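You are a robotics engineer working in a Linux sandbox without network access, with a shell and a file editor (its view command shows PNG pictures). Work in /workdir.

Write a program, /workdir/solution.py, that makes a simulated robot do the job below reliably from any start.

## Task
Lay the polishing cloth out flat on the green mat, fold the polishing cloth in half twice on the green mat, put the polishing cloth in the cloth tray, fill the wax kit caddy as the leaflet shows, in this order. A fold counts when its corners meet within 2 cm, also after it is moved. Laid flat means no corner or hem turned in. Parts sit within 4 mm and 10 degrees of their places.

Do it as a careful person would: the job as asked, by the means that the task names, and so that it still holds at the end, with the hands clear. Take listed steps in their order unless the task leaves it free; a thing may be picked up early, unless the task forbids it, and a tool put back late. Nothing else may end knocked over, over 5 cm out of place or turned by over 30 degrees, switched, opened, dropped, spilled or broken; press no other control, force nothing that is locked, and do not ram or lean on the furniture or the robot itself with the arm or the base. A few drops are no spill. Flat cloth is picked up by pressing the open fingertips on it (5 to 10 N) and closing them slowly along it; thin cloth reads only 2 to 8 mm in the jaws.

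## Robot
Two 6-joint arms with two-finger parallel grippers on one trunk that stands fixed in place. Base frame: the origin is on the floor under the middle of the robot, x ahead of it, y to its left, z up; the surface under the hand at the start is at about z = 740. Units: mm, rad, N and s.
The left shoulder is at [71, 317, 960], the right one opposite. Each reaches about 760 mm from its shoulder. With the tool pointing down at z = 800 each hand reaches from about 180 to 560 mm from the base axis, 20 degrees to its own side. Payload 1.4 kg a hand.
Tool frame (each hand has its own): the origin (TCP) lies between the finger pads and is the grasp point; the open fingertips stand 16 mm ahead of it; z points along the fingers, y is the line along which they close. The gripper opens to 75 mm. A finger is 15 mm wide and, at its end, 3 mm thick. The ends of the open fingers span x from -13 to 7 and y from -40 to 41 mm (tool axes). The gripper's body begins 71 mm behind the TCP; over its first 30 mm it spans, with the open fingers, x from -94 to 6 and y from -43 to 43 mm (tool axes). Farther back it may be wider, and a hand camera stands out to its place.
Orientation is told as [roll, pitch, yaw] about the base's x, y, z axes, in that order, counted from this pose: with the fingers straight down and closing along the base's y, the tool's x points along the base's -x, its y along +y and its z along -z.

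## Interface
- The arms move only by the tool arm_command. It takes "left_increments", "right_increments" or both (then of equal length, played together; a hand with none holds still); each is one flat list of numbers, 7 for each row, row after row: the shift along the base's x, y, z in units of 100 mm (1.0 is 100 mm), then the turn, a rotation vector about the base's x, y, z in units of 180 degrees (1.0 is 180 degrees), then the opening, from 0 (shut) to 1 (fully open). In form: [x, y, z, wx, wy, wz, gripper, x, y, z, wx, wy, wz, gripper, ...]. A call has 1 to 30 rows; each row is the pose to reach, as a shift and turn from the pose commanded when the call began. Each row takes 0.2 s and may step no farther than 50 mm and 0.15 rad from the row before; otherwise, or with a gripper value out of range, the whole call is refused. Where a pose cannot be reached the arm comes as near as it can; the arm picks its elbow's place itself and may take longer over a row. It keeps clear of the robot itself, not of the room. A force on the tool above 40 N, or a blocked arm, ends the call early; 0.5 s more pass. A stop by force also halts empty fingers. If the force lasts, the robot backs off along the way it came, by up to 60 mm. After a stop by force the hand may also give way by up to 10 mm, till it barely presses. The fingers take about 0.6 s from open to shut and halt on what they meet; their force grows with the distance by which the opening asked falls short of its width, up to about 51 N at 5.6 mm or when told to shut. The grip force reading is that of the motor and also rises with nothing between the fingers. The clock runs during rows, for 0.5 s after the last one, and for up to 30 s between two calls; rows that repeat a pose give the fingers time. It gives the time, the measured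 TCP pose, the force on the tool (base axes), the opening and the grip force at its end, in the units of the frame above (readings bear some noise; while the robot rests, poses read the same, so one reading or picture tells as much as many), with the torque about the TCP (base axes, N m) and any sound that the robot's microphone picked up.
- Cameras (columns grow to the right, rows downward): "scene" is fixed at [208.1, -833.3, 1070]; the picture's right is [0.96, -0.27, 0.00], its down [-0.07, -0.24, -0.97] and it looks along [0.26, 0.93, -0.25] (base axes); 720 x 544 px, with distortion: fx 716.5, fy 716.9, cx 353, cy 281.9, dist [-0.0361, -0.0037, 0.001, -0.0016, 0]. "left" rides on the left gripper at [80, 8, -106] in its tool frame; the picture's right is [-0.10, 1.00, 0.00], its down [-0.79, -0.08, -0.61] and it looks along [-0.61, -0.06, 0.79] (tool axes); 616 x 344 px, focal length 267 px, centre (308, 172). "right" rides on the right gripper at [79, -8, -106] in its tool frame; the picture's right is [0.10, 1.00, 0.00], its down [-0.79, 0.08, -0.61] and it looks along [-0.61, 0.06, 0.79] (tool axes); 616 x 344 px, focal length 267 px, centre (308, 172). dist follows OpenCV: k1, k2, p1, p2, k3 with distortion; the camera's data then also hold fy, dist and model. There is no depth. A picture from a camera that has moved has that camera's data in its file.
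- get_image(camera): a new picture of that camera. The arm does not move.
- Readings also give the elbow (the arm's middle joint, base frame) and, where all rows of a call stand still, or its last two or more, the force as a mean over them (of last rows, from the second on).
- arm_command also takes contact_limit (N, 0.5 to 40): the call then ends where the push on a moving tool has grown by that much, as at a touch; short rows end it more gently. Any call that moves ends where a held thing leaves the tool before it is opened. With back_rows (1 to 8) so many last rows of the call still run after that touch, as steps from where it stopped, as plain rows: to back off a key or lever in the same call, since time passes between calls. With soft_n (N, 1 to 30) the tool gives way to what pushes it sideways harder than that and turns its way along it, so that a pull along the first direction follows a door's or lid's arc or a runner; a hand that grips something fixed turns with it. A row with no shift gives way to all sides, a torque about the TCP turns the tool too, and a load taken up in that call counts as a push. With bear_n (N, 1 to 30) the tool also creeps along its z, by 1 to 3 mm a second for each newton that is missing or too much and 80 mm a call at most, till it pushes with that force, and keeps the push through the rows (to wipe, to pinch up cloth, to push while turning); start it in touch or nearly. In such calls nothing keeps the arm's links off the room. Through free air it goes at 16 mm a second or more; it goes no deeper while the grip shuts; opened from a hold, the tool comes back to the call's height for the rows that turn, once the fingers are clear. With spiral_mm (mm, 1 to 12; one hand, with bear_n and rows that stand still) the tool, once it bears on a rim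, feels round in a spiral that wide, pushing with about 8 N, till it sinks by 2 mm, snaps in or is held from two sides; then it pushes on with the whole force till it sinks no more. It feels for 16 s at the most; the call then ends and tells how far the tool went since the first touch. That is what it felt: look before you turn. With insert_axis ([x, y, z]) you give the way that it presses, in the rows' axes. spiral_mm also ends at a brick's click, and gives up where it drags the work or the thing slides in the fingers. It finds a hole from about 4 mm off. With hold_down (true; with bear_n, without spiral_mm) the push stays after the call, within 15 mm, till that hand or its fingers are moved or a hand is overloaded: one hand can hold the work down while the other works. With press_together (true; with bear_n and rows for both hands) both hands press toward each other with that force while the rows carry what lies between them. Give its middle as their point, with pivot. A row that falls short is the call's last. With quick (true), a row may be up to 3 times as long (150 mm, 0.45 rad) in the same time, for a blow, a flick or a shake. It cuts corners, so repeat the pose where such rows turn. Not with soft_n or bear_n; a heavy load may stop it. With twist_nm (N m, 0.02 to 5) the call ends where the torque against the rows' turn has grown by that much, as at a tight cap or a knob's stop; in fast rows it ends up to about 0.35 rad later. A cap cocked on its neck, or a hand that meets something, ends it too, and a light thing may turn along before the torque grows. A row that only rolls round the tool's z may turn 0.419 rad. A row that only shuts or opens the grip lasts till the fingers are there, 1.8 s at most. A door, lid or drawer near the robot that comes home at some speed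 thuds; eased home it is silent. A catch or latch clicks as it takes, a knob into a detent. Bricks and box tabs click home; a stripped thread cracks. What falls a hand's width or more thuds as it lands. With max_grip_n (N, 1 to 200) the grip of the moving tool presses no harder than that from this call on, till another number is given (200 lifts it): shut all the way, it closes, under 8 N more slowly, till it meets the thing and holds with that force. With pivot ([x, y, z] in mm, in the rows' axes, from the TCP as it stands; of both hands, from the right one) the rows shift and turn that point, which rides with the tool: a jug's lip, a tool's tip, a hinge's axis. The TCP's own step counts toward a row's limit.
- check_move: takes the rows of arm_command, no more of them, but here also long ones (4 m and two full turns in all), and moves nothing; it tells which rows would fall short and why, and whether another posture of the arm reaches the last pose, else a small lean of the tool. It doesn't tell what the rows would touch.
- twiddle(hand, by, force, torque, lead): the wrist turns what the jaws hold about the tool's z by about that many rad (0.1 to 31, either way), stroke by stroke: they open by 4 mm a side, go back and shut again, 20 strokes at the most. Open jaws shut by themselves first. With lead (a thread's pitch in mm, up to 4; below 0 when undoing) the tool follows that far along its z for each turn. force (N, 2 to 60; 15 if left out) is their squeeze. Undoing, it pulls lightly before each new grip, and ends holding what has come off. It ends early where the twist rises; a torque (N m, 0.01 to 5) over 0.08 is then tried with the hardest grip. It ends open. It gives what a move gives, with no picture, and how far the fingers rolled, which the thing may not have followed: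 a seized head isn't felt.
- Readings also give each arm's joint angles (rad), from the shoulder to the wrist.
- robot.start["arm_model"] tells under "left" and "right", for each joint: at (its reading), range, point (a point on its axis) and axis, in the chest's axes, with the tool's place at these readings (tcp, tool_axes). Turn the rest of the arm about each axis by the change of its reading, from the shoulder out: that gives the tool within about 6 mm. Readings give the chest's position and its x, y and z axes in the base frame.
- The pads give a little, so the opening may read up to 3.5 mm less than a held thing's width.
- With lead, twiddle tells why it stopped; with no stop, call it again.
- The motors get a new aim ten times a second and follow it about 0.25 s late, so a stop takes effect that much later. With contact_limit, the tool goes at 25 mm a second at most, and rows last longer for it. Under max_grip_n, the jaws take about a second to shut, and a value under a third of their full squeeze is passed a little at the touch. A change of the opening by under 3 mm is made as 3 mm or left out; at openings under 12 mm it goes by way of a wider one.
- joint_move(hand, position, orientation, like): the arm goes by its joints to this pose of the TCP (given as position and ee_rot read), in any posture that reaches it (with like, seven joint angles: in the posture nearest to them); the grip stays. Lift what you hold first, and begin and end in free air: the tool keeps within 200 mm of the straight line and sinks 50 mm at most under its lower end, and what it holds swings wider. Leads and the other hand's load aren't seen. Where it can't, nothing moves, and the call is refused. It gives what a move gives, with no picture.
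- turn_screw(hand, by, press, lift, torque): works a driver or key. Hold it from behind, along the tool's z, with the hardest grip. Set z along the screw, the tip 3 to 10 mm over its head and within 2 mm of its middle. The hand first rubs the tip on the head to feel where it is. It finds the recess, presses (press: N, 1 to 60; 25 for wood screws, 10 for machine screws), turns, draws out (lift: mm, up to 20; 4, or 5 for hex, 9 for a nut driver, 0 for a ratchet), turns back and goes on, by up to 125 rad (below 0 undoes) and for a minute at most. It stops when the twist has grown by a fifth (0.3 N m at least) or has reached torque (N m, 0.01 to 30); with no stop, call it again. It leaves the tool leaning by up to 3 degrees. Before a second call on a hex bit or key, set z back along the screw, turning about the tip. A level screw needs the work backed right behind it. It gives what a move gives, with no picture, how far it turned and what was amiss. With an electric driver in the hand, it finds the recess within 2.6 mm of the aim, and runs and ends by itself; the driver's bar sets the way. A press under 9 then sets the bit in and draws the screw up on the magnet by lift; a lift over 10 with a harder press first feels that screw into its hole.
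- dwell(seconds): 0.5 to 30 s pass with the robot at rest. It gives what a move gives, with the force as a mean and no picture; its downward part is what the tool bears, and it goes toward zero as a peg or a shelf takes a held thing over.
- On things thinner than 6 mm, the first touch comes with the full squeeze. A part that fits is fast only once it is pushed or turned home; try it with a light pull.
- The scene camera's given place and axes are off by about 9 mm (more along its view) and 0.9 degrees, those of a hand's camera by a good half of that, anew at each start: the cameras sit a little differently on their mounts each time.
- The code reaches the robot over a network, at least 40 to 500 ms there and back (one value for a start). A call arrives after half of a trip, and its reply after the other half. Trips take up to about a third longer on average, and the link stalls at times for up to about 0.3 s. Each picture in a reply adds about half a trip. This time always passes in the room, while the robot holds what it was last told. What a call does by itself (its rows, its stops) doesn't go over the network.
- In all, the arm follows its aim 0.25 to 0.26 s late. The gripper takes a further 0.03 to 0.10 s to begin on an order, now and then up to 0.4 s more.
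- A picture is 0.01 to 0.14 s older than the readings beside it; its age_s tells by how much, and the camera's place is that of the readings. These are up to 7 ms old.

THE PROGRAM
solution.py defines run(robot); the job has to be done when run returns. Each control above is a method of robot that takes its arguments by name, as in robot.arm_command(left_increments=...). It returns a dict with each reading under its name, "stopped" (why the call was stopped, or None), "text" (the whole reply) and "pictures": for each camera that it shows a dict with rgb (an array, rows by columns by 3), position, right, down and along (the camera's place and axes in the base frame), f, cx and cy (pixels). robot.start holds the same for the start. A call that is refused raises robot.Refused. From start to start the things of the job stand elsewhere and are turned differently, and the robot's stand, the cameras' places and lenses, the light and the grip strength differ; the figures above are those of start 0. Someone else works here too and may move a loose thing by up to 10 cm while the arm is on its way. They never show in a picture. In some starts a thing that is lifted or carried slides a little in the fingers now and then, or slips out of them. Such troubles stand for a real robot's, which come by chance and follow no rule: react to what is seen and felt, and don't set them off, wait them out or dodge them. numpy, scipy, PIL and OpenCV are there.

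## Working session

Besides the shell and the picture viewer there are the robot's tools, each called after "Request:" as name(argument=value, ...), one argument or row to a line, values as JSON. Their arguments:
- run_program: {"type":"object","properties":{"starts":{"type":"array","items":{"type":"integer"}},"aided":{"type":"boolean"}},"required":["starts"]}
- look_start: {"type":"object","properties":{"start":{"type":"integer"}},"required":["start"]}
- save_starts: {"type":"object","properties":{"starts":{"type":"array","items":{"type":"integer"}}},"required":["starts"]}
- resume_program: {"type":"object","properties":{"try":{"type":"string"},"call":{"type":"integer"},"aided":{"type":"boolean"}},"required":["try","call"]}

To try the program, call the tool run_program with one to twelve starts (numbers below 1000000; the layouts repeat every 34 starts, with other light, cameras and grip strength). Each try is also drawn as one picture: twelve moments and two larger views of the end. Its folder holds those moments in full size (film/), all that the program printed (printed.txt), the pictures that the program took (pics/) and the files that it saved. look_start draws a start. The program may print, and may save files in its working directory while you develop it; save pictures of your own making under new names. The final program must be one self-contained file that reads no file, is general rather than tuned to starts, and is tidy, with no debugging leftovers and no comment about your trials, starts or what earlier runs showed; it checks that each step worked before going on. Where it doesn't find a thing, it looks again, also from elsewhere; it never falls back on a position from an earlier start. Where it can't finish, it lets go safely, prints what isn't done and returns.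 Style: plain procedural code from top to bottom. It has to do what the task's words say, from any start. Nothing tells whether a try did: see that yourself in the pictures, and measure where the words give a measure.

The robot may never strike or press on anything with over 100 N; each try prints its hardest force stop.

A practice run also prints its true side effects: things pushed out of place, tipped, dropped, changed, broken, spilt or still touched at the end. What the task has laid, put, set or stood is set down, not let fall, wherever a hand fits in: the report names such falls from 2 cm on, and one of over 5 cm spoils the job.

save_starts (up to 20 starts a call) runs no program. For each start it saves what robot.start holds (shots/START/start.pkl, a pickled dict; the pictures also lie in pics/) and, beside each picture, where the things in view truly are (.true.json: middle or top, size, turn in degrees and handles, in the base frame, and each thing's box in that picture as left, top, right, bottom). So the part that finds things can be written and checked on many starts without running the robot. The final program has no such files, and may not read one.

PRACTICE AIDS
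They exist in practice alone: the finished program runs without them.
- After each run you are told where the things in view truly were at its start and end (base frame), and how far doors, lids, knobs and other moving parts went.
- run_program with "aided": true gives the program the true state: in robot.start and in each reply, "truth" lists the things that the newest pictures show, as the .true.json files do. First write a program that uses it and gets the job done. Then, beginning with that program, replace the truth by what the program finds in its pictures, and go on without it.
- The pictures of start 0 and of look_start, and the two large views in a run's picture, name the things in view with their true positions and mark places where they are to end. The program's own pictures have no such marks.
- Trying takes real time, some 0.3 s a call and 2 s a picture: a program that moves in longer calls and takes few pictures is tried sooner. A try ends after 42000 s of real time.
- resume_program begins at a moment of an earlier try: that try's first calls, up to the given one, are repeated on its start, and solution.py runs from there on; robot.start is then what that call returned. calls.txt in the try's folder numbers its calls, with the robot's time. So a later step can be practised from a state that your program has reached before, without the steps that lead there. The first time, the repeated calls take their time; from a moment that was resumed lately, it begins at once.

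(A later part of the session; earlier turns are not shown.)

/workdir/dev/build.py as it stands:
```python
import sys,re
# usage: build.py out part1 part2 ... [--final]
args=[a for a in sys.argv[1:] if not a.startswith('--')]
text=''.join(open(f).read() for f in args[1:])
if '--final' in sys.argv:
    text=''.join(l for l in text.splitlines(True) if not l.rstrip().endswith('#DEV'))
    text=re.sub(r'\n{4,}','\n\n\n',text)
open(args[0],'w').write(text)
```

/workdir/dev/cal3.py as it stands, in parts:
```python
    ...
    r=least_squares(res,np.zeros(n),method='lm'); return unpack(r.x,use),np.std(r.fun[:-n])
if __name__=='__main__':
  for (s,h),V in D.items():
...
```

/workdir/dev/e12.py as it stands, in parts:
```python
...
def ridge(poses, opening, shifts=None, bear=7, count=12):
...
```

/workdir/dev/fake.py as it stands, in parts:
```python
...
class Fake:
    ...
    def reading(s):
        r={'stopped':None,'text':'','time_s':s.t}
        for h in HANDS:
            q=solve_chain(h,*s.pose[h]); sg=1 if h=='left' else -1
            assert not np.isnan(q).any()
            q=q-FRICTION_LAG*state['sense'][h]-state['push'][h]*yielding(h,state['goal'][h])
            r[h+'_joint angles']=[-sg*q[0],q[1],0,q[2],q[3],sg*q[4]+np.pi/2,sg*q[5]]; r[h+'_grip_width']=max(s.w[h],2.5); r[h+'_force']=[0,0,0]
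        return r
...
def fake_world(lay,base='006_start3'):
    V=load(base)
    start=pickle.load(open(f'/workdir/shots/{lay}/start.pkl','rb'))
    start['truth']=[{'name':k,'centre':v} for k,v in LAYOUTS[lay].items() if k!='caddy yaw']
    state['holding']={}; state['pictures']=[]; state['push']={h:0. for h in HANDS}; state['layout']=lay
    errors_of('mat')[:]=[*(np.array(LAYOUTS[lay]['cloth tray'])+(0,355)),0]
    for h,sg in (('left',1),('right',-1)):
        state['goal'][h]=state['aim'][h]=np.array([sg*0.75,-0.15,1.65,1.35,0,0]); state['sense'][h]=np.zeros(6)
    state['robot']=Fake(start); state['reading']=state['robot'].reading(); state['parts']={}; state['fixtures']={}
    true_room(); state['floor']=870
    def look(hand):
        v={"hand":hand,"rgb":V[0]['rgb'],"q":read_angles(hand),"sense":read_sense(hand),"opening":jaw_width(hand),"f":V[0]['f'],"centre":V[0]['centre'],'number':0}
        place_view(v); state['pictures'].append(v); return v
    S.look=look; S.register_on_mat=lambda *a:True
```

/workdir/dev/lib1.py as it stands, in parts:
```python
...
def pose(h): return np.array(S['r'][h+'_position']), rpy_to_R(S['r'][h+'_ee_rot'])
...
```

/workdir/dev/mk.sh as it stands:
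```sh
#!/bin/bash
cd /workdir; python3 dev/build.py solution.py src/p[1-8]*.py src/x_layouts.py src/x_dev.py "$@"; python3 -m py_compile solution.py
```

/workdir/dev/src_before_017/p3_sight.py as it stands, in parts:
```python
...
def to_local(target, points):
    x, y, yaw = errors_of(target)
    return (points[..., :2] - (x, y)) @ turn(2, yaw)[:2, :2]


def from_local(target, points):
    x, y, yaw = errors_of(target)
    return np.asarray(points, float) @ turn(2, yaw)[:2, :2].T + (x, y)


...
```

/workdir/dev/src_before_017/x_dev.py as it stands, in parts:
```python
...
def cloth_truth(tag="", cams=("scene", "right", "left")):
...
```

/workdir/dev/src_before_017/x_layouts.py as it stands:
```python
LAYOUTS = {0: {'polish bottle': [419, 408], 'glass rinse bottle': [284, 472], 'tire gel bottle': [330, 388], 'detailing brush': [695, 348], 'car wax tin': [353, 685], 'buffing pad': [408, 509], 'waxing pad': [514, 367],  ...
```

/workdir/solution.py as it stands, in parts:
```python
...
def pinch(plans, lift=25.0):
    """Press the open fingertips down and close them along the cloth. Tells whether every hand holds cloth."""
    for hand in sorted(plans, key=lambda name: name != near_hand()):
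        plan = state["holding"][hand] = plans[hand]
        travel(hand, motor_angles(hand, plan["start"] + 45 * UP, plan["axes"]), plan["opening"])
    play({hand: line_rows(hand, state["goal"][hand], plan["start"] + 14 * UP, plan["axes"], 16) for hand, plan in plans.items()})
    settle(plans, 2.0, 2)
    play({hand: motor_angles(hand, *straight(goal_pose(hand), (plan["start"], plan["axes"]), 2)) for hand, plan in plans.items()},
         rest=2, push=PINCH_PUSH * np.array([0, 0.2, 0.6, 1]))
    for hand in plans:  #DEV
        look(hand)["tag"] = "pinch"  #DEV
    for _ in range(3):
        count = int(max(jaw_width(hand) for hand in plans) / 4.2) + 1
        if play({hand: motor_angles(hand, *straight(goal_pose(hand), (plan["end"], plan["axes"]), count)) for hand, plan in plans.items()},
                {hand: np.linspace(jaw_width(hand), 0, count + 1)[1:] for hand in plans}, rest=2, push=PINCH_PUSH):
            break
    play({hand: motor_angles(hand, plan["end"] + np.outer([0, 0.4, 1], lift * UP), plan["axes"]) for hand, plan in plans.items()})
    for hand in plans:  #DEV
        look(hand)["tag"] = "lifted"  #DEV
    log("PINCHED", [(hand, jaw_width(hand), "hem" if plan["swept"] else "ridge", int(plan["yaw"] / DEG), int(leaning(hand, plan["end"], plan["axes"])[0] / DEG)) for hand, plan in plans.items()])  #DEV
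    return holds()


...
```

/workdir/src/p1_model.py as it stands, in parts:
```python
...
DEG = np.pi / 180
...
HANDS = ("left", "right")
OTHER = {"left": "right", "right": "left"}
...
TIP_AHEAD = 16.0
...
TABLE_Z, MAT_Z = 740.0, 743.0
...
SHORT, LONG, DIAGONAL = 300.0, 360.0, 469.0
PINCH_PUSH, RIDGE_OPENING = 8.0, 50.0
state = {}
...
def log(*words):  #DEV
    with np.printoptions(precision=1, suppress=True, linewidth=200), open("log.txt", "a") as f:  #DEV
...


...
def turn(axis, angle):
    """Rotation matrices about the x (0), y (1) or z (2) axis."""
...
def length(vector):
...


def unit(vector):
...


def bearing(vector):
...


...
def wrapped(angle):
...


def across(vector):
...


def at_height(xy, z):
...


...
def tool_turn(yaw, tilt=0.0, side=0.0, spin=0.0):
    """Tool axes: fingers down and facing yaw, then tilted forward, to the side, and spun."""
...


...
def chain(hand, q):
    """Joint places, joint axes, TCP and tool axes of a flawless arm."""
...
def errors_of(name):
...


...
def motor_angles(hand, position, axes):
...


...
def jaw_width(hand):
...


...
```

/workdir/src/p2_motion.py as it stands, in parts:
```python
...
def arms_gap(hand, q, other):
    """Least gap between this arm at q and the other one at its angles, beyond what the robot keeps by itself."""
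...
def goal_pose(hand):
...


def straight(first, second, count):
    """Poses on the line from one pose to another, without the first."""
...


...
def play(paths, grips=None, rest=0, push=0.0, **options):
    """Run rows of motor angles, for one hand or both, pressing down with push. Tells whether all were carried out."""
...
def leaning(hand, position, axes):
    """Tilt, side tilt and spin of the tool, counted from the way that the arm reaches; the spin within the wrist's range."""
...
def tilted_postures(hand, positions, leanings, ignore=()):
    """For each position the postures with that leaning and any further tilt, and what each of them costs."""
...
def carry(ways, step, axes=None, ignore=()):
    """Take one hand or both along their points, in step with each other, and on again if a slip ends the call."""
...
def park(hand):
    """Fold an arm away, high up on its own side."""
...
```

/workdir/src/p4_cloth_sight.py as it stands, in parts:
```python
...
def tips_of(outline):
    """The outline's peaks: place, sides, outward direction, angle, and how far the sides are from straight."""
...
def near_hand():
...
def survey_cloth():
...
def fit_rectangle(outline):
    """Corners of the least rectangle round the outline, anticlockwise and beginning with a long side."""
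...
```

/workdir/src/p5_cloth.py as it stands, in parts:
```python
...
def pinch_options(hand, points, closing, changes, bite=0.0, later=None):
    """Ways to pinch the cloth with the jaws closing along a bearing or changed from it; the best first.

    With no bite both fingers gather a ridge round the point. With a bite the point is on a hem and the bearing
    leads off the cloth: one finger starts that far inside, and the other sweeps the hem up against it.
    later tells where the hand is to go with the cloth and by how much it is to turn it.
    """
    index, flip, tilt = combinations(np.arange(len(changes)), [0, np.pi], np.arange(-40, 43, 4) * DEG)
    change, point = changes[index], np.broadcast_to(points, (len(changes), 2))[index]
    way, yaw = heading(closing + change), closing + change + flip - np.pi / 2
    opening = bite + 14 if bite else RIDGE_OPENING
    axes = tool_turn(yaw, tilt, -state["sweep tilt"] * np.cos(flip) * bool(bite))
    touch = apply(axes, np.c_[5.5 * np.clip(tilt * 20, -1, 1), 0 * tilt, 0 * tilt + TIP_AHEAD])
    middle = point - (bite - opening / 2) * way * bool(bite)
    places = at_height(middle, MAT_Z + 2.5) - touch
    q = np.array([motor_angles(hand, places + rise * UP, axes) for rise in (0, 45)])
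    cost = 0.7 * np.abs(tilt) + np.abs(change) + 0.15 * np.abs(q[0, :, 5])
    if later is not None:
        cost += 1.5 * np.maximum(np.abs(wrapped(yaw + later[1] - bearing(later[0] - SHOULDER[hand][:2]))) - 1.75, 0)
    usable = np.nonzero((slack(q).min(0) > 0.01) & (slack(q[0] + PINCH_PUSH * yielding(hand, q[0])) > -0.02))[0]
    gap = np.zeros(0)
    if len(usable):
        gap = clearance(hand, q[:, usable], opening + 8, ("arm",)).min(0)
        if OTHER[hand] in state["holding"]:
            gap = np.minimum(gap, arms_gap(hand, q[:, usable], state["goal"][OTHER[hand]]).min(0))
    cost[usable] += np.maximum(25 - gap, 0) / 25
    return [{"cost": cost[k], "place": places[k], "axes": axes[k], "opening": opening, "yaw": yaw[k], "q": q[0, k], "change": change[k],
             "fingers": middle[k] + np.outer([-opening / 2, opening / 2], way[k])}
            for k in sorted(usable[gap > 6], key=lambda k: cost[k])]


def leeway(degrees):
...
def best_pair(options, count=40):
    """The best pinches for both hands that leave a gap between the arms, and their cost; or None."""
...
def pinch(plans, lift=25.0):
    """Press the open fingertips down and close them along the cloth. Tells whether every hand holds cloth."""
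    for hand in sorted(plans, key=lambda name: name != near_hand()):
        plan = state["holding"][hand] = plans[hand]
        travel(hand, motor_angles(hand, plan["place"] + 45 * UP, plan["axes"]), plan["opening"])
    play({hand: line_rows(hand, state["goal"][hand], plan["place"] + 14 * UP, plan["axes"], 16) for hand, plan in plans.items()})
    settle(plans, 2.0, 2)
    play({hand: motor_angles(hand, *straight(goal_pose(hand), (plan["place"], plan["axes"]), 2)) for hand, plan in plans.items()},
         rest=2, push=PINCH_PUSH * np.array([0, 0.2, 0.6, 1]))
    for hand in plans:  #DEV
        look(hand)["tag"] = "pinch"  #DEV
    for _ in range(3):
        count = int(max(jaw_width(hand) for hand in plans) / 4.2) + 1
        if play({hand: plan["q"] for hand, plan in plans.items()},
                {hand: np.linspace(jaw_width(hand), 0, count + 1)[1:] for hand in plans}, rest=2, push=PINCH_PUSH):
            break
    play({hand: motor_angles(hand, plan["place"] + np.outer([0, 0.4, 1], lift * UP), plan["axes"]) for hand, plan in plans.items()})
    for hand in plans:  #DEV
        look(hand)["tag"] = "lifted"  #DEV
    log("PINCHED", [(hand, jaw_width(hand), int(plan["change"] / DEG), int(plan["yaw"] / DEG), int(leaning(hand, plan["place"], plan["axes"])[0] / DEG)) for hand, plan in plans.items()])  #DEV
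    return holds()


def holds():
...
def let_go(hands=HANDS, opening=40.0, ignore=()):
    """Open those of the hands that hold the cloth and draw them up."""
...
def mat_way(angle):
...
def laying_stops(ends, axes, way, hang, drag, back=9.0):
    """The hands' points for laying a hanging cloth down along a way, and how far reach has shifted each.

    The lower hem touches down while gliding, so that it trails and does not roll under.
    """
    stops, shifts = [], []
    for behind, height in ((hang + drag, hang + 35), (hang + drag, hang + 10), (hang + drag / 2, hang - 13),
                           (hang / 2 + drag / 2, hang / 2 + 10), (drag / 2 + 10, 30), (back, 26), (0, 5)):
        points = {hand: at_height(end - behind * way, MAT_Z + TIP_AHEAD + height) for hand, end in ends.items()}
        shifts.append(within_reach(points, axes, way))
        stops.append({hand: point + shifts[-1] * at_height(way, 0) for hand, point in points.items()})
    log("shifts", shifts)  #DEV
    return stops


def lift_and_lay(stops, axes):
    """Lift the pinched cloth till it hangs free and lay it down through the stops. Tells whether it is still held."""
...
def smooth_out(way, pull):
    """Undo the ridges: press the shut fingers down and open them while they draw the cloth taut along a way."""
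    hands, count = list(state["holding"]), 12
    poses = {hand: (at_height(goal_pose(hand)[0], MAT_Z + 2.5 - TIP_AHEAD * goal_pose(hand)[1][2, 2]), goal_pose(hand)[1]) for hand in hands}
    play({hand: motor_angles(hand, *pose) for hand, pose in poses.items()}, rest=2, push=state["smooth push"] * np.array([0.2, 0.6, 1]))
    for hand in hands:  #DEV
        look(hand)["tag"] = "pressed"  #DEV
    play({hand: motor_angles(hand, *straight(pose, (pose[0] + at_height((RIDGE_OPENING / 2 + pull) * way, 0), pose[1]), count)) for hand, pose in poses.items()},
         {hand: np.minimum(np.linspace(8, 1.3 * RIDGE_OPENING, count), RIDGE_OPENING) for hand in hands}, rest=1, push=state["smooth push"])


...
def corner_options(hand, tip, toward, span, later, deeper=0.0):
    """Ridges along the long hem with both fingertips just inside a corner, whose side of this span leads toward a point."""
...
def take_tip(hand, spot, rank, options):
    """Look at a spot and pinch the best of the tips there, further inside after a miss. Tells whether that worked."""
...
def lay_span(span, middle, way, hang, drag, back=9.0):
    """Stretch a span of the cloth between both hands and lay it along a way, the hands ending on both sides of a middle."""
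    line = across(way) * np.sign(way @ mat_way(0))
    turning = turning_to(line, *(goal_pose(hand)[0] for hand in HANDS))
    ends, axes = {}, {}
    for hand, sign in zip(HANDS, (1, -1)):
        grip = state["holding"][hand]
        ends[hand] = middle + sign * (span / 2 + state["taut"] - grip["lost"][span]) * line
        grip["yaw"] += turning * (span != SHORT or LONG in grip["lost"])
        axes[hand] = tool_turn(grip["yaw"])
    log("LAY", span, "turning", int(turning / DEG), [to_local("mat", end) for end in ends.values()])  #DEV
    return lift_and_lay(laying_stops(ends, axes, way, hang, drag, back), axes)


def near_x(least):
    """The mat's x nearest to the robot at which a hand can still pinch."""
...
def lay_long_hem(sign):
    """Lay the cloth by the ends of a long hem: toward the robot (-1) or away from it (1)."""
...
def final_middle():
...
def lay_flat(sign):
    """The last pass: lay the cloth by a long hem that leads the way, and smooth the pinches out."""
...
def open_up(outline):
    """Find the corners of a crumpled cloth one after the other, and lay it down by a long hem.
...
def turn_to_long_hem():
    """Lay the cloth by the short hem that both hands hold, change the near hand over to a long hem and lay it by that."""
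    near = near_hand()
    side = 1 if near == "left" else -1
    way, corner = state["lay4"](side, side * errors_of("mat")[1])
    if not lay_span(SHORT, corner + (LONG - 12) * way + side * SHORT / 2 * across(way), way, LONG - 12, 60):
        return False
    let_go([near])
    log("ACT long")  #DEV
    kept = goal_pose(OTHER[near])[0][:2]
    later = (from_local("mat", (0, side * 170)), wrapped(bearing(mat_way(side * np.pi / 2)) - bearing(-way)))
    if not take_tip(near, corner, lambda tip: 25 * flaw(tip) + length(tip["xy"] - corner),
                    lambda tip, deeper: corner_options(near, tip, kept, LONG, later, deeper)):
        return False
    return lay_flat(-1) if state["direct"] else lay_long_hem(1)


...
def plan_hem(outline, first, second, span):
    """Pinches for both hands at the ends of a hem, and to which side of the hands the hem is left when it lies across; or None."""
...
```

```bash
cd /workdir
python3 - <<'E'
p='/workdir/src/p5_cloth.py'; s=open(p).read()
s=s.replace('''    opening = bite + 14 if bite else RIDGE_OPENING
    axes = tool_turn(yaw, tilt, -state["sweep tilt"] * np.cos(flip) * bool(bite))
''','''    opening = bite + state["sweep"]["gap"] if bite else RIDGE_OPENING
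    axes = tool_turn(yaw, tilt, -state["sweep"]["tilt"] * DEG * np.cos(flip) * bool(bite))
''')
s=s.replace('''             "fingers": middle[k] + np.outer([-opening / 2, opening / 2], way[k])}''','''             "fingers": middle[k] + np.outer([-opening / 2, opening / 2], way[k]), "push": state["sweep"]["push"] if bite else PINCH_PUSH,
             "end": places[k] - at_height(way[k], 0) * opening / 2 * state["sweep"]["share"] * bool(bite)}''')
s=s.replace('''         rest=2, push=PINCH_PUSH * np.array([0, 0.2, 0.6, 1]))''','''         rest=2, push=plan["push"] * np.array([0, 0.2, 0.6, 1]))''')
s=s.replace('''        if play({hand: plan["q"] for hand, plan in plans.items()},
                {hand: np.linspace(jaw_width(hand), 0, count + 1)[1:] for hand in plans}, rest=2, push=PINCH_PUSH):
            break
    play({hand: motor_angles(hand, plan["place"] + np.outer''','''        if play({hand: motor_angles(hand, *straight(goal_pose(hand), (plan["end"], plan["axes"]), count)) for hand, plan in plans.items()},
                {hand: np.linspace(jaw_width(hand), 0, count + 1)[1:] for hand in plans}, rest=2, push=plan["push"]):
            break
    play({hand: motor_angles(hand, plan["end"] + np.outer''')
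open(p,'w').write(s)
E
cat > src/p6_fold.py <<'E'
# ---------------------------------------------------------------- folding and stowing the cloth

def frame_of(outline):
    """The middle of a nearly oblong outline, and its axis that lies nearest to the mat's x."""
    corners = fit_rectangle(outline)
    sides = unit(np.roll(corners, -1, 0) - corners)
    return corners.mean(0), sides[np.argmax(sides @ mat_way(0))]


def border(outline, point, way):
    """Where a ray from a point inside leaves the outline."""
    beside = np.abs((outline - point) @ across(way)) < 10
    along = (outline - point) @ way
    return point + way * np.mean(along[beside & (along > 0)])


def fold_lengthwise(outline):
    """Pinch both ends of the long middle line, so that the halves hang side by side, and lay them toward the robot."""
    middle, ahead = frame_of(outline)
    turning, options, ends = wrapped(bearing(mat_way(0)) - bearing(ahead)), {}, {}
    crease = np.clip(state["crease x"] - errors_of("mat")[0], -160, 10)
    for hand, sign in zip(HANDS, (1, -1)):
        inside = middle + sign * (LONG / 2 - 28) * across(ahead)
        point = (border(outline, inside, ahead) + border(outline, inside, -ahead)) / 2
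        point = border(outline, point, sign * across(ahead)) - sign * state["fold inset"] * across(ahead)
        ends[hand] = from_local("mat", (crease + 22, sign * (LONG / 2 + 2 - state["fold inset"]) - np.clip(errors_of("mat")[1] / 8, -20, 20)))
        options[hand] = pinch_options(hand, point, bearing(ahead), leeway(22.5), later=(ends[hand], turning))
    pair = best_pair(options)
    if pair is None:
        return False
    axes = {hand: tool_turn(plan["yaw"] + turning) for hand, plan in pair["plans"].items()}
    log("ACT fold", pair["cost"])  #DEV
    held = pinch(pair["plans"]) and lift_and_lay(laying_stops(ends, axes, -mat_way(0), SHORT / 2 - 25, 115), axes)
    let_go(opening=30.0)
    return held


def plan_crosswise(outline):
    """Pinches at both ends of the strip's short middle line: the open side is swept up, the crease taken by a ridge."""
    middle, ahead = frame_of(outline)
    hem, crease = border(outline, middle, ahead), border(outline, middle, -ahead)
    changes = leeway(90)
    points = crease + np.outer(9 + RIDGE_OPENING / 2 * np.abs(np.sin(changes)), ahead)
    pairs = []
    for hand in HANDS:
        inner = pinch_options(OTHER[hand], points, bearing(ahead) + np.pi / 2, changes)
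        pair = best_pair({hand: pinch_options(hand, hem, bearing(ahead), leeway(22.5), state["sweep"]["bite"]), OTHER[hand]: inner}, 200)
        if pair:
            pairs.append(dict(pair, outer=hand))
    return min(pairs, key=lambda pair: pair["cost"], default=None)


def fold_crosswise(outline):
    """Pinch both ends of the strip's short middle line, hang it, and lay it toward the tray."""
    pair = plan_crosswise(outline)
    if pair is None:
        return False
    plans, outer = pair["plans"], pair["outer"]
    log("ACT fold2", outer, pair["cost"], int(arms_gap("left", plans["left"]["q"], plans["right"]["q"])), [(int(plan["change"] / DEG), int(plan["yaw"] / DEG), (leaning(hand, plan["end"], plan["axes"]) / DEG).round().tolist()) for hand, plan in plans.items()])  #DEV
    park(OTHER[outer])
    held = pinch({outer: plans[outer]}, 8.0) and jaw_width(outer) > state["two layers"] and pinch({OTHER[outer]: plans[OTHER[outer]]}, 8.0)
    if held:
        swing = turn(2, wrapped(bearing(mat_way(0)) - bearing(frame_of(outline)[1])))
        middle = (plans["left"]["end"] + plans["right"]["end"]) / 2
        end = from_local("mat", (to_local("mat", middle)[0], np.clip(-60 - errors_of("mat")[1], -170, -55)))
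        axes = {hand: swing @ plan["axes"] for hand, plan in plans.items()}
        ends = {hand: end + (swing @ (plan["end"] - middle))[:2] for hand, plan in plans.items()}
        held = lift_and_lay(laying_stops(ends, axes, -mat_way(np.pi / 2), LONG / 2 - 10, 80), axes)
    let_go(opening=24.0)
    return held


def stow(outline):
    """Take the folded cloth by its last crease and draw it over the rim into the tray, so that its layers stay taut."""
    middle, ahead = frame_of(outline)
    centre, tray_axes, _ = state["fixtures"]["tray"]
    way, hand = -tray_axes[:2, 1], "right"
    end = centre[:2] + 72 * way
    turning = wrapped(bearing(way) - bearing(-across(ahead)))
    plans = pinch_options(hand, border(outline, middle, -across(ahead)), bearing(-across(ahead)), leeway(30), 32.0, (end, turning))
    if not plans:
        return False
    park(OTHER[hand])
    log("ACT stow")  #DEV
    held = pinch({hand: plans[0]})
    if held:
        height = MAT_Z + TIP_AHEAD
        points = [at_height(plans[0]["end"][:2] + 30 * way, height + 45), at_height(centre[:2] - 130 * way, height + 45),
                  at_height(end - 14 * way, height + 42), at_height(end, height + 8)]
        held = carry({hand: points}, 16, {hand: tool_turn(plans[0]["yaw"] + turning)}, ("tray",)) and holds()
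        cloth_truth("held")  #DEV
        look(hand)["tag"] = "held"  #DEV
    let_go(opening=24.0, ignore=("tray",))
    return held
E
cat > dev/e0.py <<'E'
def run(robot):
    pass
E
dev/mk.sh dev/e0.py
cat > dev/t8.py <<'E'
# dry run of the flatten chain with an ideal cloth
from fake import *
import multiprocessing as mp
def poly(c):
    c=np.array(list(c)+[c[0]],float)
    if cv2.contourArea(c.astype(np.float32),True)<0: c=c[::-1]
    o=np.vstack([np.linspace(a,b,int(length(b-a)/2),endpoint=False) for a,b in zip(c,c[1:])])
    return o
def rect(x0,x1,y0,y1): return poly(from_local('mat',[[x0,y0],[x1,y0],[x1,y1],[x0,y1]]))
PAR={"rounds":1,"inset":34,"flap":16,"edge":12,"taut":2,"back":9,"smooth push":6,"direct":True,"crease x":335,"fold inset":16,"two layers":1,
     "sweep":{"gap":10,"tilt":0,"push":8,"share":0,"bite":30}}
def lay3(side,aside):
    a=side*np.interp(aside,(50,250),(0,25))*DEG
    return mat_way(a), from_local('mat',(near_x(-135),side*np.interp(aside,(50,250),(42,-60))))
def lay4(side,aside):
    return mat_way(0), from_local('mat',(near_x(-170),-side*np.interp(aside,(0,150),(110,150))))
PAR.update(lay3=lay3,lay4=lay4)
cloth={}
def setup(lay,seed=0):
    fake_world(lay); state.update(PAR); S.cloth_truth=lambda *a:None; lines=[]; S.log=lambda *w: lines.append(w)
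    rng=np.random.default_rng(seed)
    S.cloth_outline=lambda v: cloth['o']
    orig=S.__dict__.setdefault('_stops',S.laying_stops); ospan=S.__dict__.setdefault('_span',S.lay_span)
    def noise(): return rng.normal(0,NOISE,2)
    def stops(ends,axes,way,hang,drag,back=9.):
        r=orig(ends,axes,way,hang,drag,back)
        if len(ends)==1:
            e=list(ends.values())[0]; n=across(way); t=e-435*way+noise()
            cloth['o']=poly([e+30*way,e-280*way+70*n,t,e-300*way-70*n])
        return r
    def span(sp,middle,way,hang,drag,back=9.):
        n=across(way); d=noise()
        if sp==DIAGONAL: cloth['o']=poly([middle+234*n,middle-230*way+42*n+d,middle-190*way+d,middle-230*way-42*n+d,middle-234*n])
        else:
            dep=660-sp; m=middle+(12 if sp==300 else 41)*way+d; cloth['o']=poly([m+sp/2*n,m+sp/2*n-dep*way,m-sp/2*n-dep*way,m-sp/2*n])
        return ospan(sp,middle,way,hang,drag,back)
    S.laying_stops=stops; S.lay_span=span
    return lines
NOISE=float(os.environ.get('NOISE',0))
def fmt(lines):
    out=''
    for w in lines:
        if w[0].startswith('ACT'): out+='\n    '+str([np.round(x,1).tolist() if isinstance(x,(float,np.ndarray)) else x for x in w])
        elif w[0]=='PINCHED': out+=' P'+str([(h[0],c,y,t) for h,_,c,y,t in w[1]])
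        elif w[0]=='shifts' and np.any(w[1]): out+=' sh'+str(np.array(w[1]).astype(int).tolist())
        elif w[0]=='GAP' and w[1]<15: out+=' GAP%d'%w[1]
        elif w[0]=='BEYOND' and not out.endswith('BEYOND'): out+=' BEYOND'
    return out.replace("'",'').replace(', ',',')
def one(lay):
    lines=setup(lay,int(os.environ.get('SEED',0))+lay); m=errors_of('mat')[:2]; t=time.time(); res=[]
    only=os.environ.get('ONLY','open').split(',')
    def attempt(name,f):
        if name not in only: return
        try: r=f()
        except GiveUp as e: r='FAIL %s'%e
        try: let_go()
        except GiveUp as e: r='FAIL2 %s'%e; state['holding'].clear()
        res.append((name,r)); survey_cloth()
    cloth['o']=poly(from_local('mat',[[-90,0],[0,90],[80,10],[10,-100]]))
    survey_cloth()
    attempt('open',lambda:open_up(cloth['o']))
    def hem(x0,sign):
        o=rect(x0,x0+300,-180,180); ts=sorted(tips_of(o),key=lambda t:t['xy'][0]); p=plan_hem(o,ts[0],ts[1],LONG); lines.append(('ACT hem',))
        return p is not None and pinch(p['plans']) and (lay_flat(p['leads']) if sign<0 else lay_long_hem(1))
    x0=to_local('mat',final_middle())[0]-150
    attempt('final',lambda:hem(x0,-1)); attempt('flip',lambda:hem(x0,1))
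    attempt('fold1',lambda:fold_lengthwise(rect(x0,x0+300,-180,180)))
    c=np.clip(state['crease x']-m[0],-160,10); dy=-np.clip(m[1]/8,-20,20)
    attempt('fold2',lambda:fold_crosswise(rect(c,c+150,-180+dy,180+dy)))
    y=np.clip(-60-m[1],-170,-55)-10
    attempt('stow',lambda:stow(rect(c,c+150,y,y+180)))
    return '%d %s %s sim %.0f cpu %.0f %s'%(lay,m,res,state['robot'].t,time.time()-t,fmt(lines))
if __name__=='__main__':
    with mp.Pool(2) as P:
        for r in P.imap(one,[int(a) for a in sys.argv[1:]]): print(r,flush=True)
E
cd dev; export OMP_NUM_THREADS=1 OPENBLAS_NUM_THREADS=1; time python3 t8.py 0 1 2 6 9 22 27 12
```

```text
0 [440. 100.] [('open', None)] sim 191 cpu 5 
    [ACT any,[0.0,90.0]] P[(l,0,90,0)]
    [ACT corner] P[(l,0,-124,0)]
    [ACT diagonal] P[(r,0,55,0)]
    [ACT short] P[(r,0,-40,0)]
    [ACT long] P[(l,0,0,0)] GAP-1
1 [ 490. -200.] [('open', 'FAIL there is no free way for the right arm')] sim 159 cpu 4 
    [ACT any,[0.0,90.0]] P[(r,0,90,0)]
    [ACT corner] P[(r,0,120,0)]
    [ACT diagonal] P[(l,0,300,3)]
    [ACT short] P[(l,-22,-174,16)] sh[0,0,0,0,0,-40,-60]
    [ACT long]
2 [340. 150.] [('open', None)] sim 192 cpu 5 
    [ACT any,[0.0,90.0]] P[(l,0,90,0)]
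    [ACT corner] P[(l,7,-111,0)]
    [ACT diagonal] P[(r,0,61,0)] sh[10,0,0,0,0,0,0]
    [ACT short] P[(r,0,-33,0)] sh[10,10,0,0,-10,-50,-60]
    [ACT long] P[(l,14,194,0)] GAP-38 BEYOND
6 [340.   0.] [('open', None)] sim 185 cpu 4 
    [ACT any,[0.0,90.0]] P[(r,0,90,0)]
    [ACT corner] P[(r,-7,110,0)] sh[0,0,0,0,0,0,-10] BEYOND
    [ACT diagonal] P[(l,0,297,0)]
    [ACT short] P[(l,0,46,0)] sh[0,0,0,0,-10,-40,-60]
    [ACT long] P[(r,-59,-59,9)] GAP-28 GAP-8
9 [440.   0.] [('open', None)] sim 194 cpu 4 
    [ACT any,[0.0,90.0]] P[(r,0,90,8)]
    [ACT corner] P[(r,0,122,0)]
    [ACT diagonal] P[(l,0,302,0)]
    [ACT short] P[(l,0,-133,0)] GAP-9
    [ACT long] P[(r,-52,-52,15)] BEYOND GAP0
22 [440. 250.] [('open', None)] sim 189 cpu 4 
    [ACT any,[0.0,90.0]] P[(l,0,90,0)]
    [ACT corner] P[(l,0,-123,0)]
    [ACT diagonal] P[(r,0,56,3)]
    [ACT short] P[(r,29,188,12)] sh[0,0,0,0,0,-20,-50]
    [ACT long] P[(l,37,217,3)] GAP-54
27 [490.   0.] [('open', None)] sim 190 cpu 4 
    [ACT any,[0.0,90.0]] P[(r,0,90,15)]
    [ACT corner] P[(r,0,122,5)]
    [ACT diagonal] P[(l,0,302,0)]
    [ACT short] P[(l,0,46,0)] sh[0,0,0,0,0,0,-20]
    [ACT long] P[(r,29,29,37)] GAP4
12 [ 440. -150.] [('open', None)] sim 202 cpu 4 
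    [ACT any,[0.0,90.0]] P[(r,0,90,0)]
    [ACT corner] P[(r,0,120,0)]
    [ACT diagonal] P[(l,0,300,0)]
    [ACT short] P[(l,14,48,3)] sh[10,0,0,0,0,0,-20]
    [ACT long] P[(r,-7,-187,-4)] GAP-25
real	0m17.777s
user	0m32.408s
sys	0m1.235s
```

```bash
cd /workdir
python3 - <<'E'
p='/workdir/src/p5_cloth.py'; s=open(p).read()
s=s.replace('''    stops, shifts = [], []
    for behind, height in ((hang + drag, hang + 35), (hang + drag, hang + 10), (hang + drag / 2, hang - 13),
                           (hang / 2 + drag / 2, hang / 2 + 10), (drag / 2 + 10, 30), (back, 26), (0, 5)):
''','''    stops, shifts = [], []
    course = [(hang + drag, hang + 35), (hang + drag, hang + 10), (hang + drag / 2, hang - 13), (hang / 2 + drag / 2, hang / 2 + 10)]
    for behind, height in course + ([(drag / 2 + 80, 130)] if back is None else [(drag / 2 + 10, 30), (back, 26), (0, 5)]):
''')
s=s.replace('''    line = across(way) * np.sign(way @ mat_way(0))
''','''    line = across(way) * (1 if way @ mat_way(0) > -0.5 else -1)
''')
s=s.replace('''corner + (LONG - 12) * way + side * SHORT / 2 * across(way), way, LONG - 12, 60):''','''corner + (LONG + 10) * way + side * SHORT / 2 * across(way), way, LONG - 12, 60, None):''')
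open(p,'w').write(s)
p='/workdir/dev/t8.py'; s=open(p).read()
s=s.replace("m=middle+(12 if sp==300 else 41)*way+d;","m=middle+(-10 if sp==300 else 41)*way+d;")
open(p,'w').write(s)
E
dev/mk.sh dev/e0.py
cat > dev/t9.py <<'E'
from t8 import *
def trial(a):
    lay,ang,dy=a
    def lay4(side,aside):
        return mat_way(-side*ang*DEG), from_local('mat',(near_x(-150),side*(min(170,195-300*np.cos(ang*DEG))-dy)))
    PAR['lay4']=lay4
    lines=setup(lay); cloth['o']=poly(from_local('mat',[[-90,0],[0,90],[80,10],[10,-100]]))
    # begin at the triangle
    near=near_hand(); far=OTHER[near]; side=1 if near=='left' else -1; aside=side*errors_of('mat')[1]
    way,peak=lay3(side,aside); line=side*across(way); middle=peak+230*way-42*line
    opts,cost=tilted_postures(near,at_height(middle+202*line,764)[None],leaning(near,at_height(middle+202*line,764),tool_turn(bearing(line)))[None])
    if not np.isfinite(cost.min()): return a,'no start'
    q=opts[0,np.argmin(cost[0])]; state['goal'][near]=state['aim'][near]=q; state['robot'].pose[near]=chain(near,q)[2:]; state['reading']=state['robot'].reading()
    state['holding'][near]={'yaw':bearing(line),'lost':{SHORT:42}}
    n=across(way); cloth['o']=poly([middle+234*n,middle-230*way+42*n,middle-190*way,middle-230*way-42*n,middle-234*n])
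    kept = goal_pose(near)[0][:2]
    later = (from_local("mat", (0, -side * 170)), wrapped(bearing(mat_way(side * np.pi / 2)) - bearing(kept - peak)) + side * np.pi / 2)
    try:
        if not take_tip(far, peak, lambda tip: length(tip["xy"] - kept), lambda tip, deeper: corner_options(far, tip, kept, SHORT, later, deeper)): return a,'no c2'
        r=turn_to_long_hem()
    except GiveUp as e: r='FAIL'
    return a,'%s %s'%('' if r is None else r,fmt(lines).replace('\n    ',' ').replace('[ACT long]','|'))
if __name__=='__main__':
    jobs=[(int(l),ang,dy) for l in sys.argv[1].split(',') for ang in map(int,sys.argv[2].split(',')) for dy in map(int,sys.argv[3].split(','))]
    with mp.Pool(2) as P:
        for a,r in P.imap(trial,jobs): print(np.array(LAYOUTS[a[0]]['cloth tray'])+(0,355),a[1:],r,flush=True)
E
cd dev; export OMP_NUM_THREADS=1 OPENBLAS_NUM_THREADS=1; time python3 t9.py 6,9,27,15,8,2,3,1,22 0,15,30,45,60,90 0
```

```text
[340   0] (0, 0) FAIL  P[(l,0,46,0)] |
[340   0] (15, 0)   P[(l,0,46,0)] | P[(r,29,44,15)] GAP-19
[340   0] (30, 0)   P[(l,0,46,0)] sh[0,0,0,0,-10] | P[(r,14,45,15)] GAP3
[340   0] (45, 0)   P[(l,0,46,0)] sh[0,0,0,0,-30] | P[(r,0,45,15)] GAP14
[340   0] (60, 0)   P[(l,0,46,0)] sh[0,0,0,0,-10] GAP9 | P[(r,0,59,11)]
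[340   0] (90, 0) FAIL  P[(l,0,46,0)] GAP-4 GAP-11 |
[440   0] (0, 0) FAIL  P[(l,0,-133,0)] GAP-7 |
[440   0] (15, 0) FAIL  P[(l,0,-133,0)] GAP0 |
[440   0] (30, 0)   P[(l,0,-133,0)] GAP-1 | P[(r,0,30,11)] GAP14
[440   0] (45, 0) FAIL  P[(l,0,-133,0)] GAP2 |
[440   0] (60, 0) FAIL  P[(l,0,-133,0)] GAP6 |
[440   0] (90, 0) FAIL  P[(l,0,-133,0)] GAP-7 GAP-8 |
[490   0] (0, 0)   P[(l,0,46,0)] | P[(r,14,14,30)] GAP-35
[490   0] (15, 0)   P[(l,0,46,0)] | P[(r,0,14,20)] GAP-12
[490   0] (30, 0)   P[(l,0,46,0)] | P[(r,0,30,15)] GAP8
[490   0] (45, 0)   P[(l,0,46,0)] | P[(r,0,45,11)]
[490   0] (60, 0)   P[(l,0,46,0)] GAP0 | P[(r,0,59,7)]
[490   0] (90, 0) FAIL  P[(l,0,46,0)] GAP-3 GAP-8 |
[340 100] (0, 0)   P[(r,0,-40,0)] | P[(l,67,67,15)] GAP6
[340 100] (15, 0)   P[(r,0,-40,0)] | P[(l,-14,-30,11)] GAP-16
[340 100] (30, 0)   P[(r,0,-40,0)] sh[0,0,0,0,-10] | P[(l,-14,-44,15)] GAP7
[340 100] (45, 0)   P[(r,0,-40,0)] sh[0,0,0,0,-30] | P[(l,0,-44,15)]
[340 100] (60, 0)   P[(r,0,-40,0)] sh[0,0,0,0,-10] | P[(l,0,-60,10)]
[340 100] (90, 0) FAIL  P[(r,0,-40,0)] GAP-48 GAP-53 |
[ 490 -100] (0, 0)   P[(l,14,55,6)] | P[(r,0,0,24)] GAP-45
[ 490 -100] (15, 0)   P[(l,14,55,6)] | P[(r,0,14,21)] GAP-17
[ 490 -100] (30, 0)   P[(l,14,55,6)] | P[(r,0,30,15)] GAP8
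[ 490 -100] (45, 0)   P[(l,14,55,6)] | P[(r,0,45,11)]
[ 490 -100] (60, 0) FAIL  P[(l,14,55,6)] |
[ 490 -100] (90, 0)   P[(l,14,55,6)] GAP-32 GAP-31 | P[(r,0,90,0)]
[340 150] (0, 0)   P[(r,0,-33,0)] | P[(l,67,67,12)] GAP12
[340 150] (15, 0)   P[(r,0,-33,0)] | P[(l,-14,-30,11)] GAP-12
[340 150] (30, 0)   P[(r,0,-33,0)] sh[0,0,0,0,-10] | P[(l,-7,-37,11)] GAP3
[340 150] (45, 0)   P[(r,0,-33,0)] sh[0,0,0,0,-30] | P[(l,0,-44,15)]
[340 150] (60, 0)   P[(r,0,-33,0)] sh[0,0,0,0,-10] GAP-3 GAP-8 | P[(l,0,-59,9)]
[340 150] (90, 0)   P[(r,0,-33,0)] GAP-71 GAP-69 | P[(l,0,-90,0)]
[440 150] (0, 0)   P[(r,-14,-48,2)] | P[(l,45,45,2)] GAP-50
[440 150] (15, 0)   P[(r,-14,-48,2)] | P[(l,0,-15,10)] GAP-16
[440 150] (30, 0)   P[(r,-14,-48,2)] | P[(l,0,-29,11)] GAP6
[440 150] (45, 0)   P[(r,-14,-48,2)] | P[(l,0,-44,7)]
[440 150] (60, 0)   P[(r,-14,-48,2)] GAP0 GAP-3 | P[(l,0,-59,3)]
[440 150] (90, 0)   P[(r,-14,-48,2)] GAP-65 GAP-58 | P[(l,0,90,0)]
[ 490 -200] (0, 0)   P[(l,-22,-174,16)] | P[(r,0,0,28)] GAP-32
[ 490 -200] (15, 0)   P[(l,-22,-174,16)] | P[(r,0,14,23)] GAP-3
[ 490 -200] (30, 0)   P[(l,-22,-174,16)] | P[(r,0,30,11)]
[ 490 -200] (45, 0)   P[(l,-22,-174,16)] | P[(r,0,45,7)]
[ 490 -200] (60, 0)   P[(l,-22,-174,16)] GAP-14 GAP-12 | P[(r,0,59,2)]
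[ 490 -200] (90, 0)   P[(l,-22,-174,16)] sh[70,60,20,0,0] GAP-41 GAP-35 | P[(r,0,-90,0)]
[440 250] (0, 0) FAIL  P[(r,29,188,12)] |
[440 250] (15, 0)   P[(r,29,188,12)] | P[(l,0,-15,15)] GAP-5
[440 250] (30, 0)   P[(r,29,188,12)] | P[(l,7,-22,7)] GAP11
[440 250] (45, 0)   P[(r,29,188,12)] GAP-12 GAP-7 | P[(l,7,-37,7)]
[440 250] (60, 0)   P[(r,29,188,12)] GAP-49 GAP-42 | P[(l,7,-52,0)]
[440 250] (90, 0)   P[(r,29,188,12)] sh[90,80,40,0,0] GAP-70 GAP-54 | P[(l,0,90,3)]
real	0m54.439s
user	1m45.785s
sys	0m0.415s
```

```bash
cd /workdir
sed -i 's/for behind, height in course + (\[(drag \/ 2 + 80, 130)\] if back is None/for behind, height in course + ([(hang \/ 2, hang \/ 2 - 15)] if back is None/' src/p5_cloth.py
sed -i 's/corner + (LONG + 10) \* way + side/corner + (LONG + 20) * way + side/' src/p5_cloth.py
sed -i 's/(-10 if sp==300/(-20 if sp==300/' dev/t8.py
sed -i "s/except GiveUp as e: r='FAIL'/except GiveUp as e: r='FAIL %s'%e/" dev/t9.py
dev/mk.sh dev/e0.py; cd dev; export OMP_NUM_THREADS=1 OPENBLAS_NUM_THREADS=1; time python3 t9.py 6,9,27,15,8,2,3,1,22 30,38,45 0,30
```

```text
[340   0] (30, 0)   P[(l,0,46,0)] | P[(r,22,52,23)] GAP-8
[340   0] (30, 30)   P[(l,0,46,0)] | P[(r,22,52,23)] GAP-7
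[340   0] (38, 0)   P[(l,0,46,0)] | P[(r,14,53,23)] GAP2
[340   0] (38, 30)   P[(l,0,46,0)] | P[(r,14,53,23)] GAP3
[340   0] (45, 0)   P[(l,0,46,0)] | P[(r,7,52,23)] GAP12
[340   0] (45, 30)   P[(l,0,46,0)] | P[(r,7,52,23)] GAP12
[440   0] (30, 0) FAIL there is no free way for the right arm  P[(l,0,-133,0)] GAP9 |
[440   0] (30, 30)   P[(l,0,-133,0)] GAP4 | P[(r,7,37,19)] GAP-2
[440   0] (38, 0) FAIL there is no free way for the right arm  P[(l,0,-133,0)] GAP12 |
[440   0] (38, 30) FAIL there is no free way for the right arm  P[(l,0,-133,0)] GAP8 |
[440   0] (45, 0) FAIL there is no free way for the right arm  P[(l,0,-133,0)] GAP14 |
[440   0] (45, 30) FAIL there is no free way for the right arm  P[(l,0,-133,0)] GAP8 |
[490   0] (30, 0)   P[(l,0,46,0)] | P[(r,0,30,26)] GAP-5
[490   0] (30, 30)   P[(l,0,46,0)] | P[(r,0,30,26)] GAP-5
[490   0] (38, 0)   P[(l,0,46,0)] | P[(r,0,38,27)] GAP6
[490   0] (38, 30)   P[(l,0,46,0)] | P[(r,0,38,27)] GAP6
[490   0] (45, 0)   P[(l,0,46,0)] | P[(r,0,45,23)] GAP8
[490   0] (45, 30)   P[(l,0,46,0)] | P[(r,0,45,23)] GAP7
[340 100] (30, 0) FAIL there is no free way for the left arm  P[(r,0,-40,0)] |
[340 100] (30, 30) FAIL there is no free way for the left arm  P[(r,0,-40,0)] |
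[340 100] (38, 0)   P[(r,0,-40,0)] | P[(l,-14,-53,23)] GAP5
[340 100] (38, 30)   P[(r,0,-40,0)] | P[(l,-7,-45,19)] GAP-2
[340 100] (45, 0)   P[(r,0,-40,0)] | P[(l,0,-44,19)] GAP8
[340 100] (45, 30)   P[(r,0,-40,0)] | P[(l,0,-44,19)] GAP7
[ 490 -100] (30, 0)   P[(l,14,55,6)] | P[(r,0,30,27)] GAP-6
[ 490 -100] (30, 30)   P[(l,14,55,6)] | P[(r,0,30,27)] GAP-7
[ 490 -100] (38, 0)   P[(l,14,55,6)] | P[(r,0,38,27)] GAP7
[ 490 -100] (38, 30)   P[(l,14,55,6)] | P[(r,0,38,27)] GAP6
[ 490 -100] (45, 0)   P[(l,14,55,6)] | P[(r,0,45,23)] GAP12
[ 490 -100] (45, 30)   P[(l,14,55,6)] | P[(r,0,45,23)] GAP10
[340 150] (30, 0)   P[(r,0,-33,0)] | P[(l,-14,-44,27)] GAP4
[340 150] (30, 30) FAIL there is no free way for the left arm  P[(r,0,-33,0)] |
[340 150] (38, 0)   P[(r,0,-33,0)] | P[(l,0,-38,23)] GAP10
[340 150] (38, 30) FAIL there is no free way for the left arm  P[(r,0,-33,0)] |
[340 150] (45, 0)   P[(r,0,-33,0)] | P[(l,0,-44,23)]
[340 150] (45, 30)   P[(r,0,-33,0)] | P[(l,0,-44,19)] GAP10
[440 150] (30, 0) FAIL there is no free way for the left arm  P[(r,-14,-48,2)] |
[440 150] (30, 30)   P[(r,-14,-48,2)] | P[(l,-7,-37,23)] GAP-9
[440 150] (38, 0)   P[(r,-14,-48,2)] | P[(l,0,-38,23)] GAP6
[440 150] (38, 30)   P[(r,-14,-48,2)] | P[(l,0,-38,23)] GAP4
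[440 150] (45, 0)   P[(r,-14,-48,2)] | P[(l,0,-44,19)] GAP9
[440 150] (45, 30)   P[(r,-14,-48,2)] | P[(l,0,-44,19)] GAP7
[ 490 -200] (30, 0)   P[(l,-22,-174,16)] | P[(r,0,30,27)] GAP4
[ 490 -200] (30, 30)   P[(l,-22,-174,16)] | P[(r,0,30,27)] GAP2
[ 490 -200] (38, 0)   P[(l,-22,-174,16)] | P[(r,0,37,22)]
[ 490 -200] (38, 30)   P[(l,-22,-174,16)] | P[(r,0,37,23)] GAP14
[ 490 -200] (45, 0)   P[(l,-22,-174,16)] | P[(r,0,45,21)]
[ 490 -200] (45, 30)   P[(l,-22,-174,16)] | P[(r,0,45,22)]
[440 250] (30, 0)   P[(r,29,188,12)] | P[(l,7,-22,23)] GAP1
[440 250] (30, 30)   P[(r,29,188,12)] | P[(l,7,-22,23)] GAP-1
[440 250] (38, 0)   P[(r,29,188,12)] GAP10 | P[(l,7,-30,23)] GAP13
[440 250] (38, 30)   P[(r,29,188,12)] | P[(l,7,-30,23)] GAP11
[440 250] (45, 0)   P[(r,29,188,12)] GAP-9 GAP-5 | P[(l,7,-37,21)]
[440 250] (45, 30)   P[(r,29,188,12)] GAP7 GAP11 | P[(l,7,-37,22)]
real	0m53.735s
user	1m43.843s
sys	0m0.496s
```

```bash
cd /workdir
python3 - <<'E'
p='/workdir/src/p5_cloth.py'; s=open(p).read()
s=s.replace('''    let_go([near])
    log("ACT long")  #DEV
    kept = goal_pose(OTHER[near])[0][:2]
''','''    let_go([near])
    kept = corner + (LONG - 65) * way + 30 * side * across(way)
    carry({OTHER[near]: [at_height(kept, MAT_Z + 90)]}, 25)
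    log("ACT long")  #DEV
''')
open(p,'w').write(s)
E
dev/mk.sh dev/e0.py; cd dev; export OMP_NUM_THREADS=1 OPENBLAS_NUM_THREADS=1; time python3 t9.py 6,9,27,15,8,2,3,1,22 32,40 0,30
```

```text
[340   0] (32, 0)   P[(l,0,46,0)] | P[(r,0,31,0)]
[340   0] (32, 30)   P[(l,0,46,0)] | P[(r,0,31,0)]
[340   0] (40, 0)   P[(l,0,46,0)] | P[(r,0,40,0)]
[340   0] (40, 30)   P[(l,0,46,0)] | P[(r,0,40,0)]
[440   0] (32, 0)   P[(l,0,-133,0)] GAP9 | P[(r,0,31,3)]
[440   0] (32, 30)   P[(l,0,-133,0)] GAP4 | P[(r,0,31,3)]
[440   0] (40, 0)   P[(l,0,-133,0)] GAP11 | P[(r,0,40,0)]
[440   0] (40, 30)   P[(l,0,-133,0)] GAP8 | P[(r,0,40,0)]
[490   0] (32, 0)   P[(l,0,46,0)] | P[(r,0,31,0)]
[490   0] (32, 30)   P[(l,0,46,0)] | P[(r,0,31,0)]
[490   0] (40, 0)   P[(l,0,46,0)] | P[(r,0,40,0)]
[490   0] (40, 30)   P[(l,0,46,0)] | P[(r,0,40,0)]
[340 100] (32, 0)   P[(r,0,-40,0)] | P[(l,0,-32,0)]
[340 100] (32, 30)   P[(r,0,-40,0)] | P[(l,0,-32,0)]
[340 100] (40, 0)   P[(r,0,-40,0)] | P[(l,0,-40,0)]
[340 100] (40, 30)   P[(r,0,-40,0)] | P[(l,0,-40,0)]
[ 490 -100] (32, 0)   P[(l,14,55,6)] | P[(r,0,31,0)]
[ 490 -100] (32, 30)   P[(l,14,55,6)] | P[(r,0,31,0)]
[ 490 -100] (40, 0)   P[(l,14,55,6)] | P[(r,0,40,0)]
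[ 490 -100] (40, 30)   P[(l,14,55,6)] | P[(r,0,40,0)]
[340 150] (32, 0)   P[(r,0,-33,0)] | P[(l,0,-32,0)]
[340 150] (32, 30)   P[(r,0,-33,0)] | P[(l,0,-32,0)]
[340 150] (40, 0)   P[(r,0,-33,0)] | P[(l,0,-40,0)]
[340 150] (40, 30)   P[(r,0,-33,0)] | P[(l,0,-40,0)]
[440 150] (32, 0)   P[(r,-14,-48,2)] | P[(l,0,-32,0)]
[440 150] (32, 30)   P[(r,-14,-48,2)] | P[(l,0,-32,0)]
[440 150] (40, 0)   P[(r,-14,-48,2)] | P[(l,0,-40,0)]
[440 150] (40, 30)   P[(r,-14,-48,2)] | P[(l,0,-40,0)]
[ 490 -200] (32, 0)   P[(l,-22,-174,16)] | P[(r,0,31,0)]
[ 490 -200] (32, 30)   P[(l,-22,-174,16)] | P[(r,0,31,0)]
[ 490 -200] (40, 0)   P[(l,-22,-174,16)] | P[(r,0,40,0)]
[ 490 -200] (40, 30)   P[(l,-22,-174,16)] | P[(r,0,40,0)]
[440 250] (32, 0)   P[(r,29,188,12)] | P[(l,7,-24,0)]
[440 250] (32, 30)   P[(r,29,188,12)] | P[(l,7,-24,0)]
[440 250] (40, 0)   P[(r,29,188,12)] GAP5 GAP11 | P[(l,7,-32,0)]
[440 250] (40, 30)   P[(r,29,188,12)] | P[(l,7,-32,0)]
real	0m32.504s
user	1m2.847s
sys	0m0.405s
```

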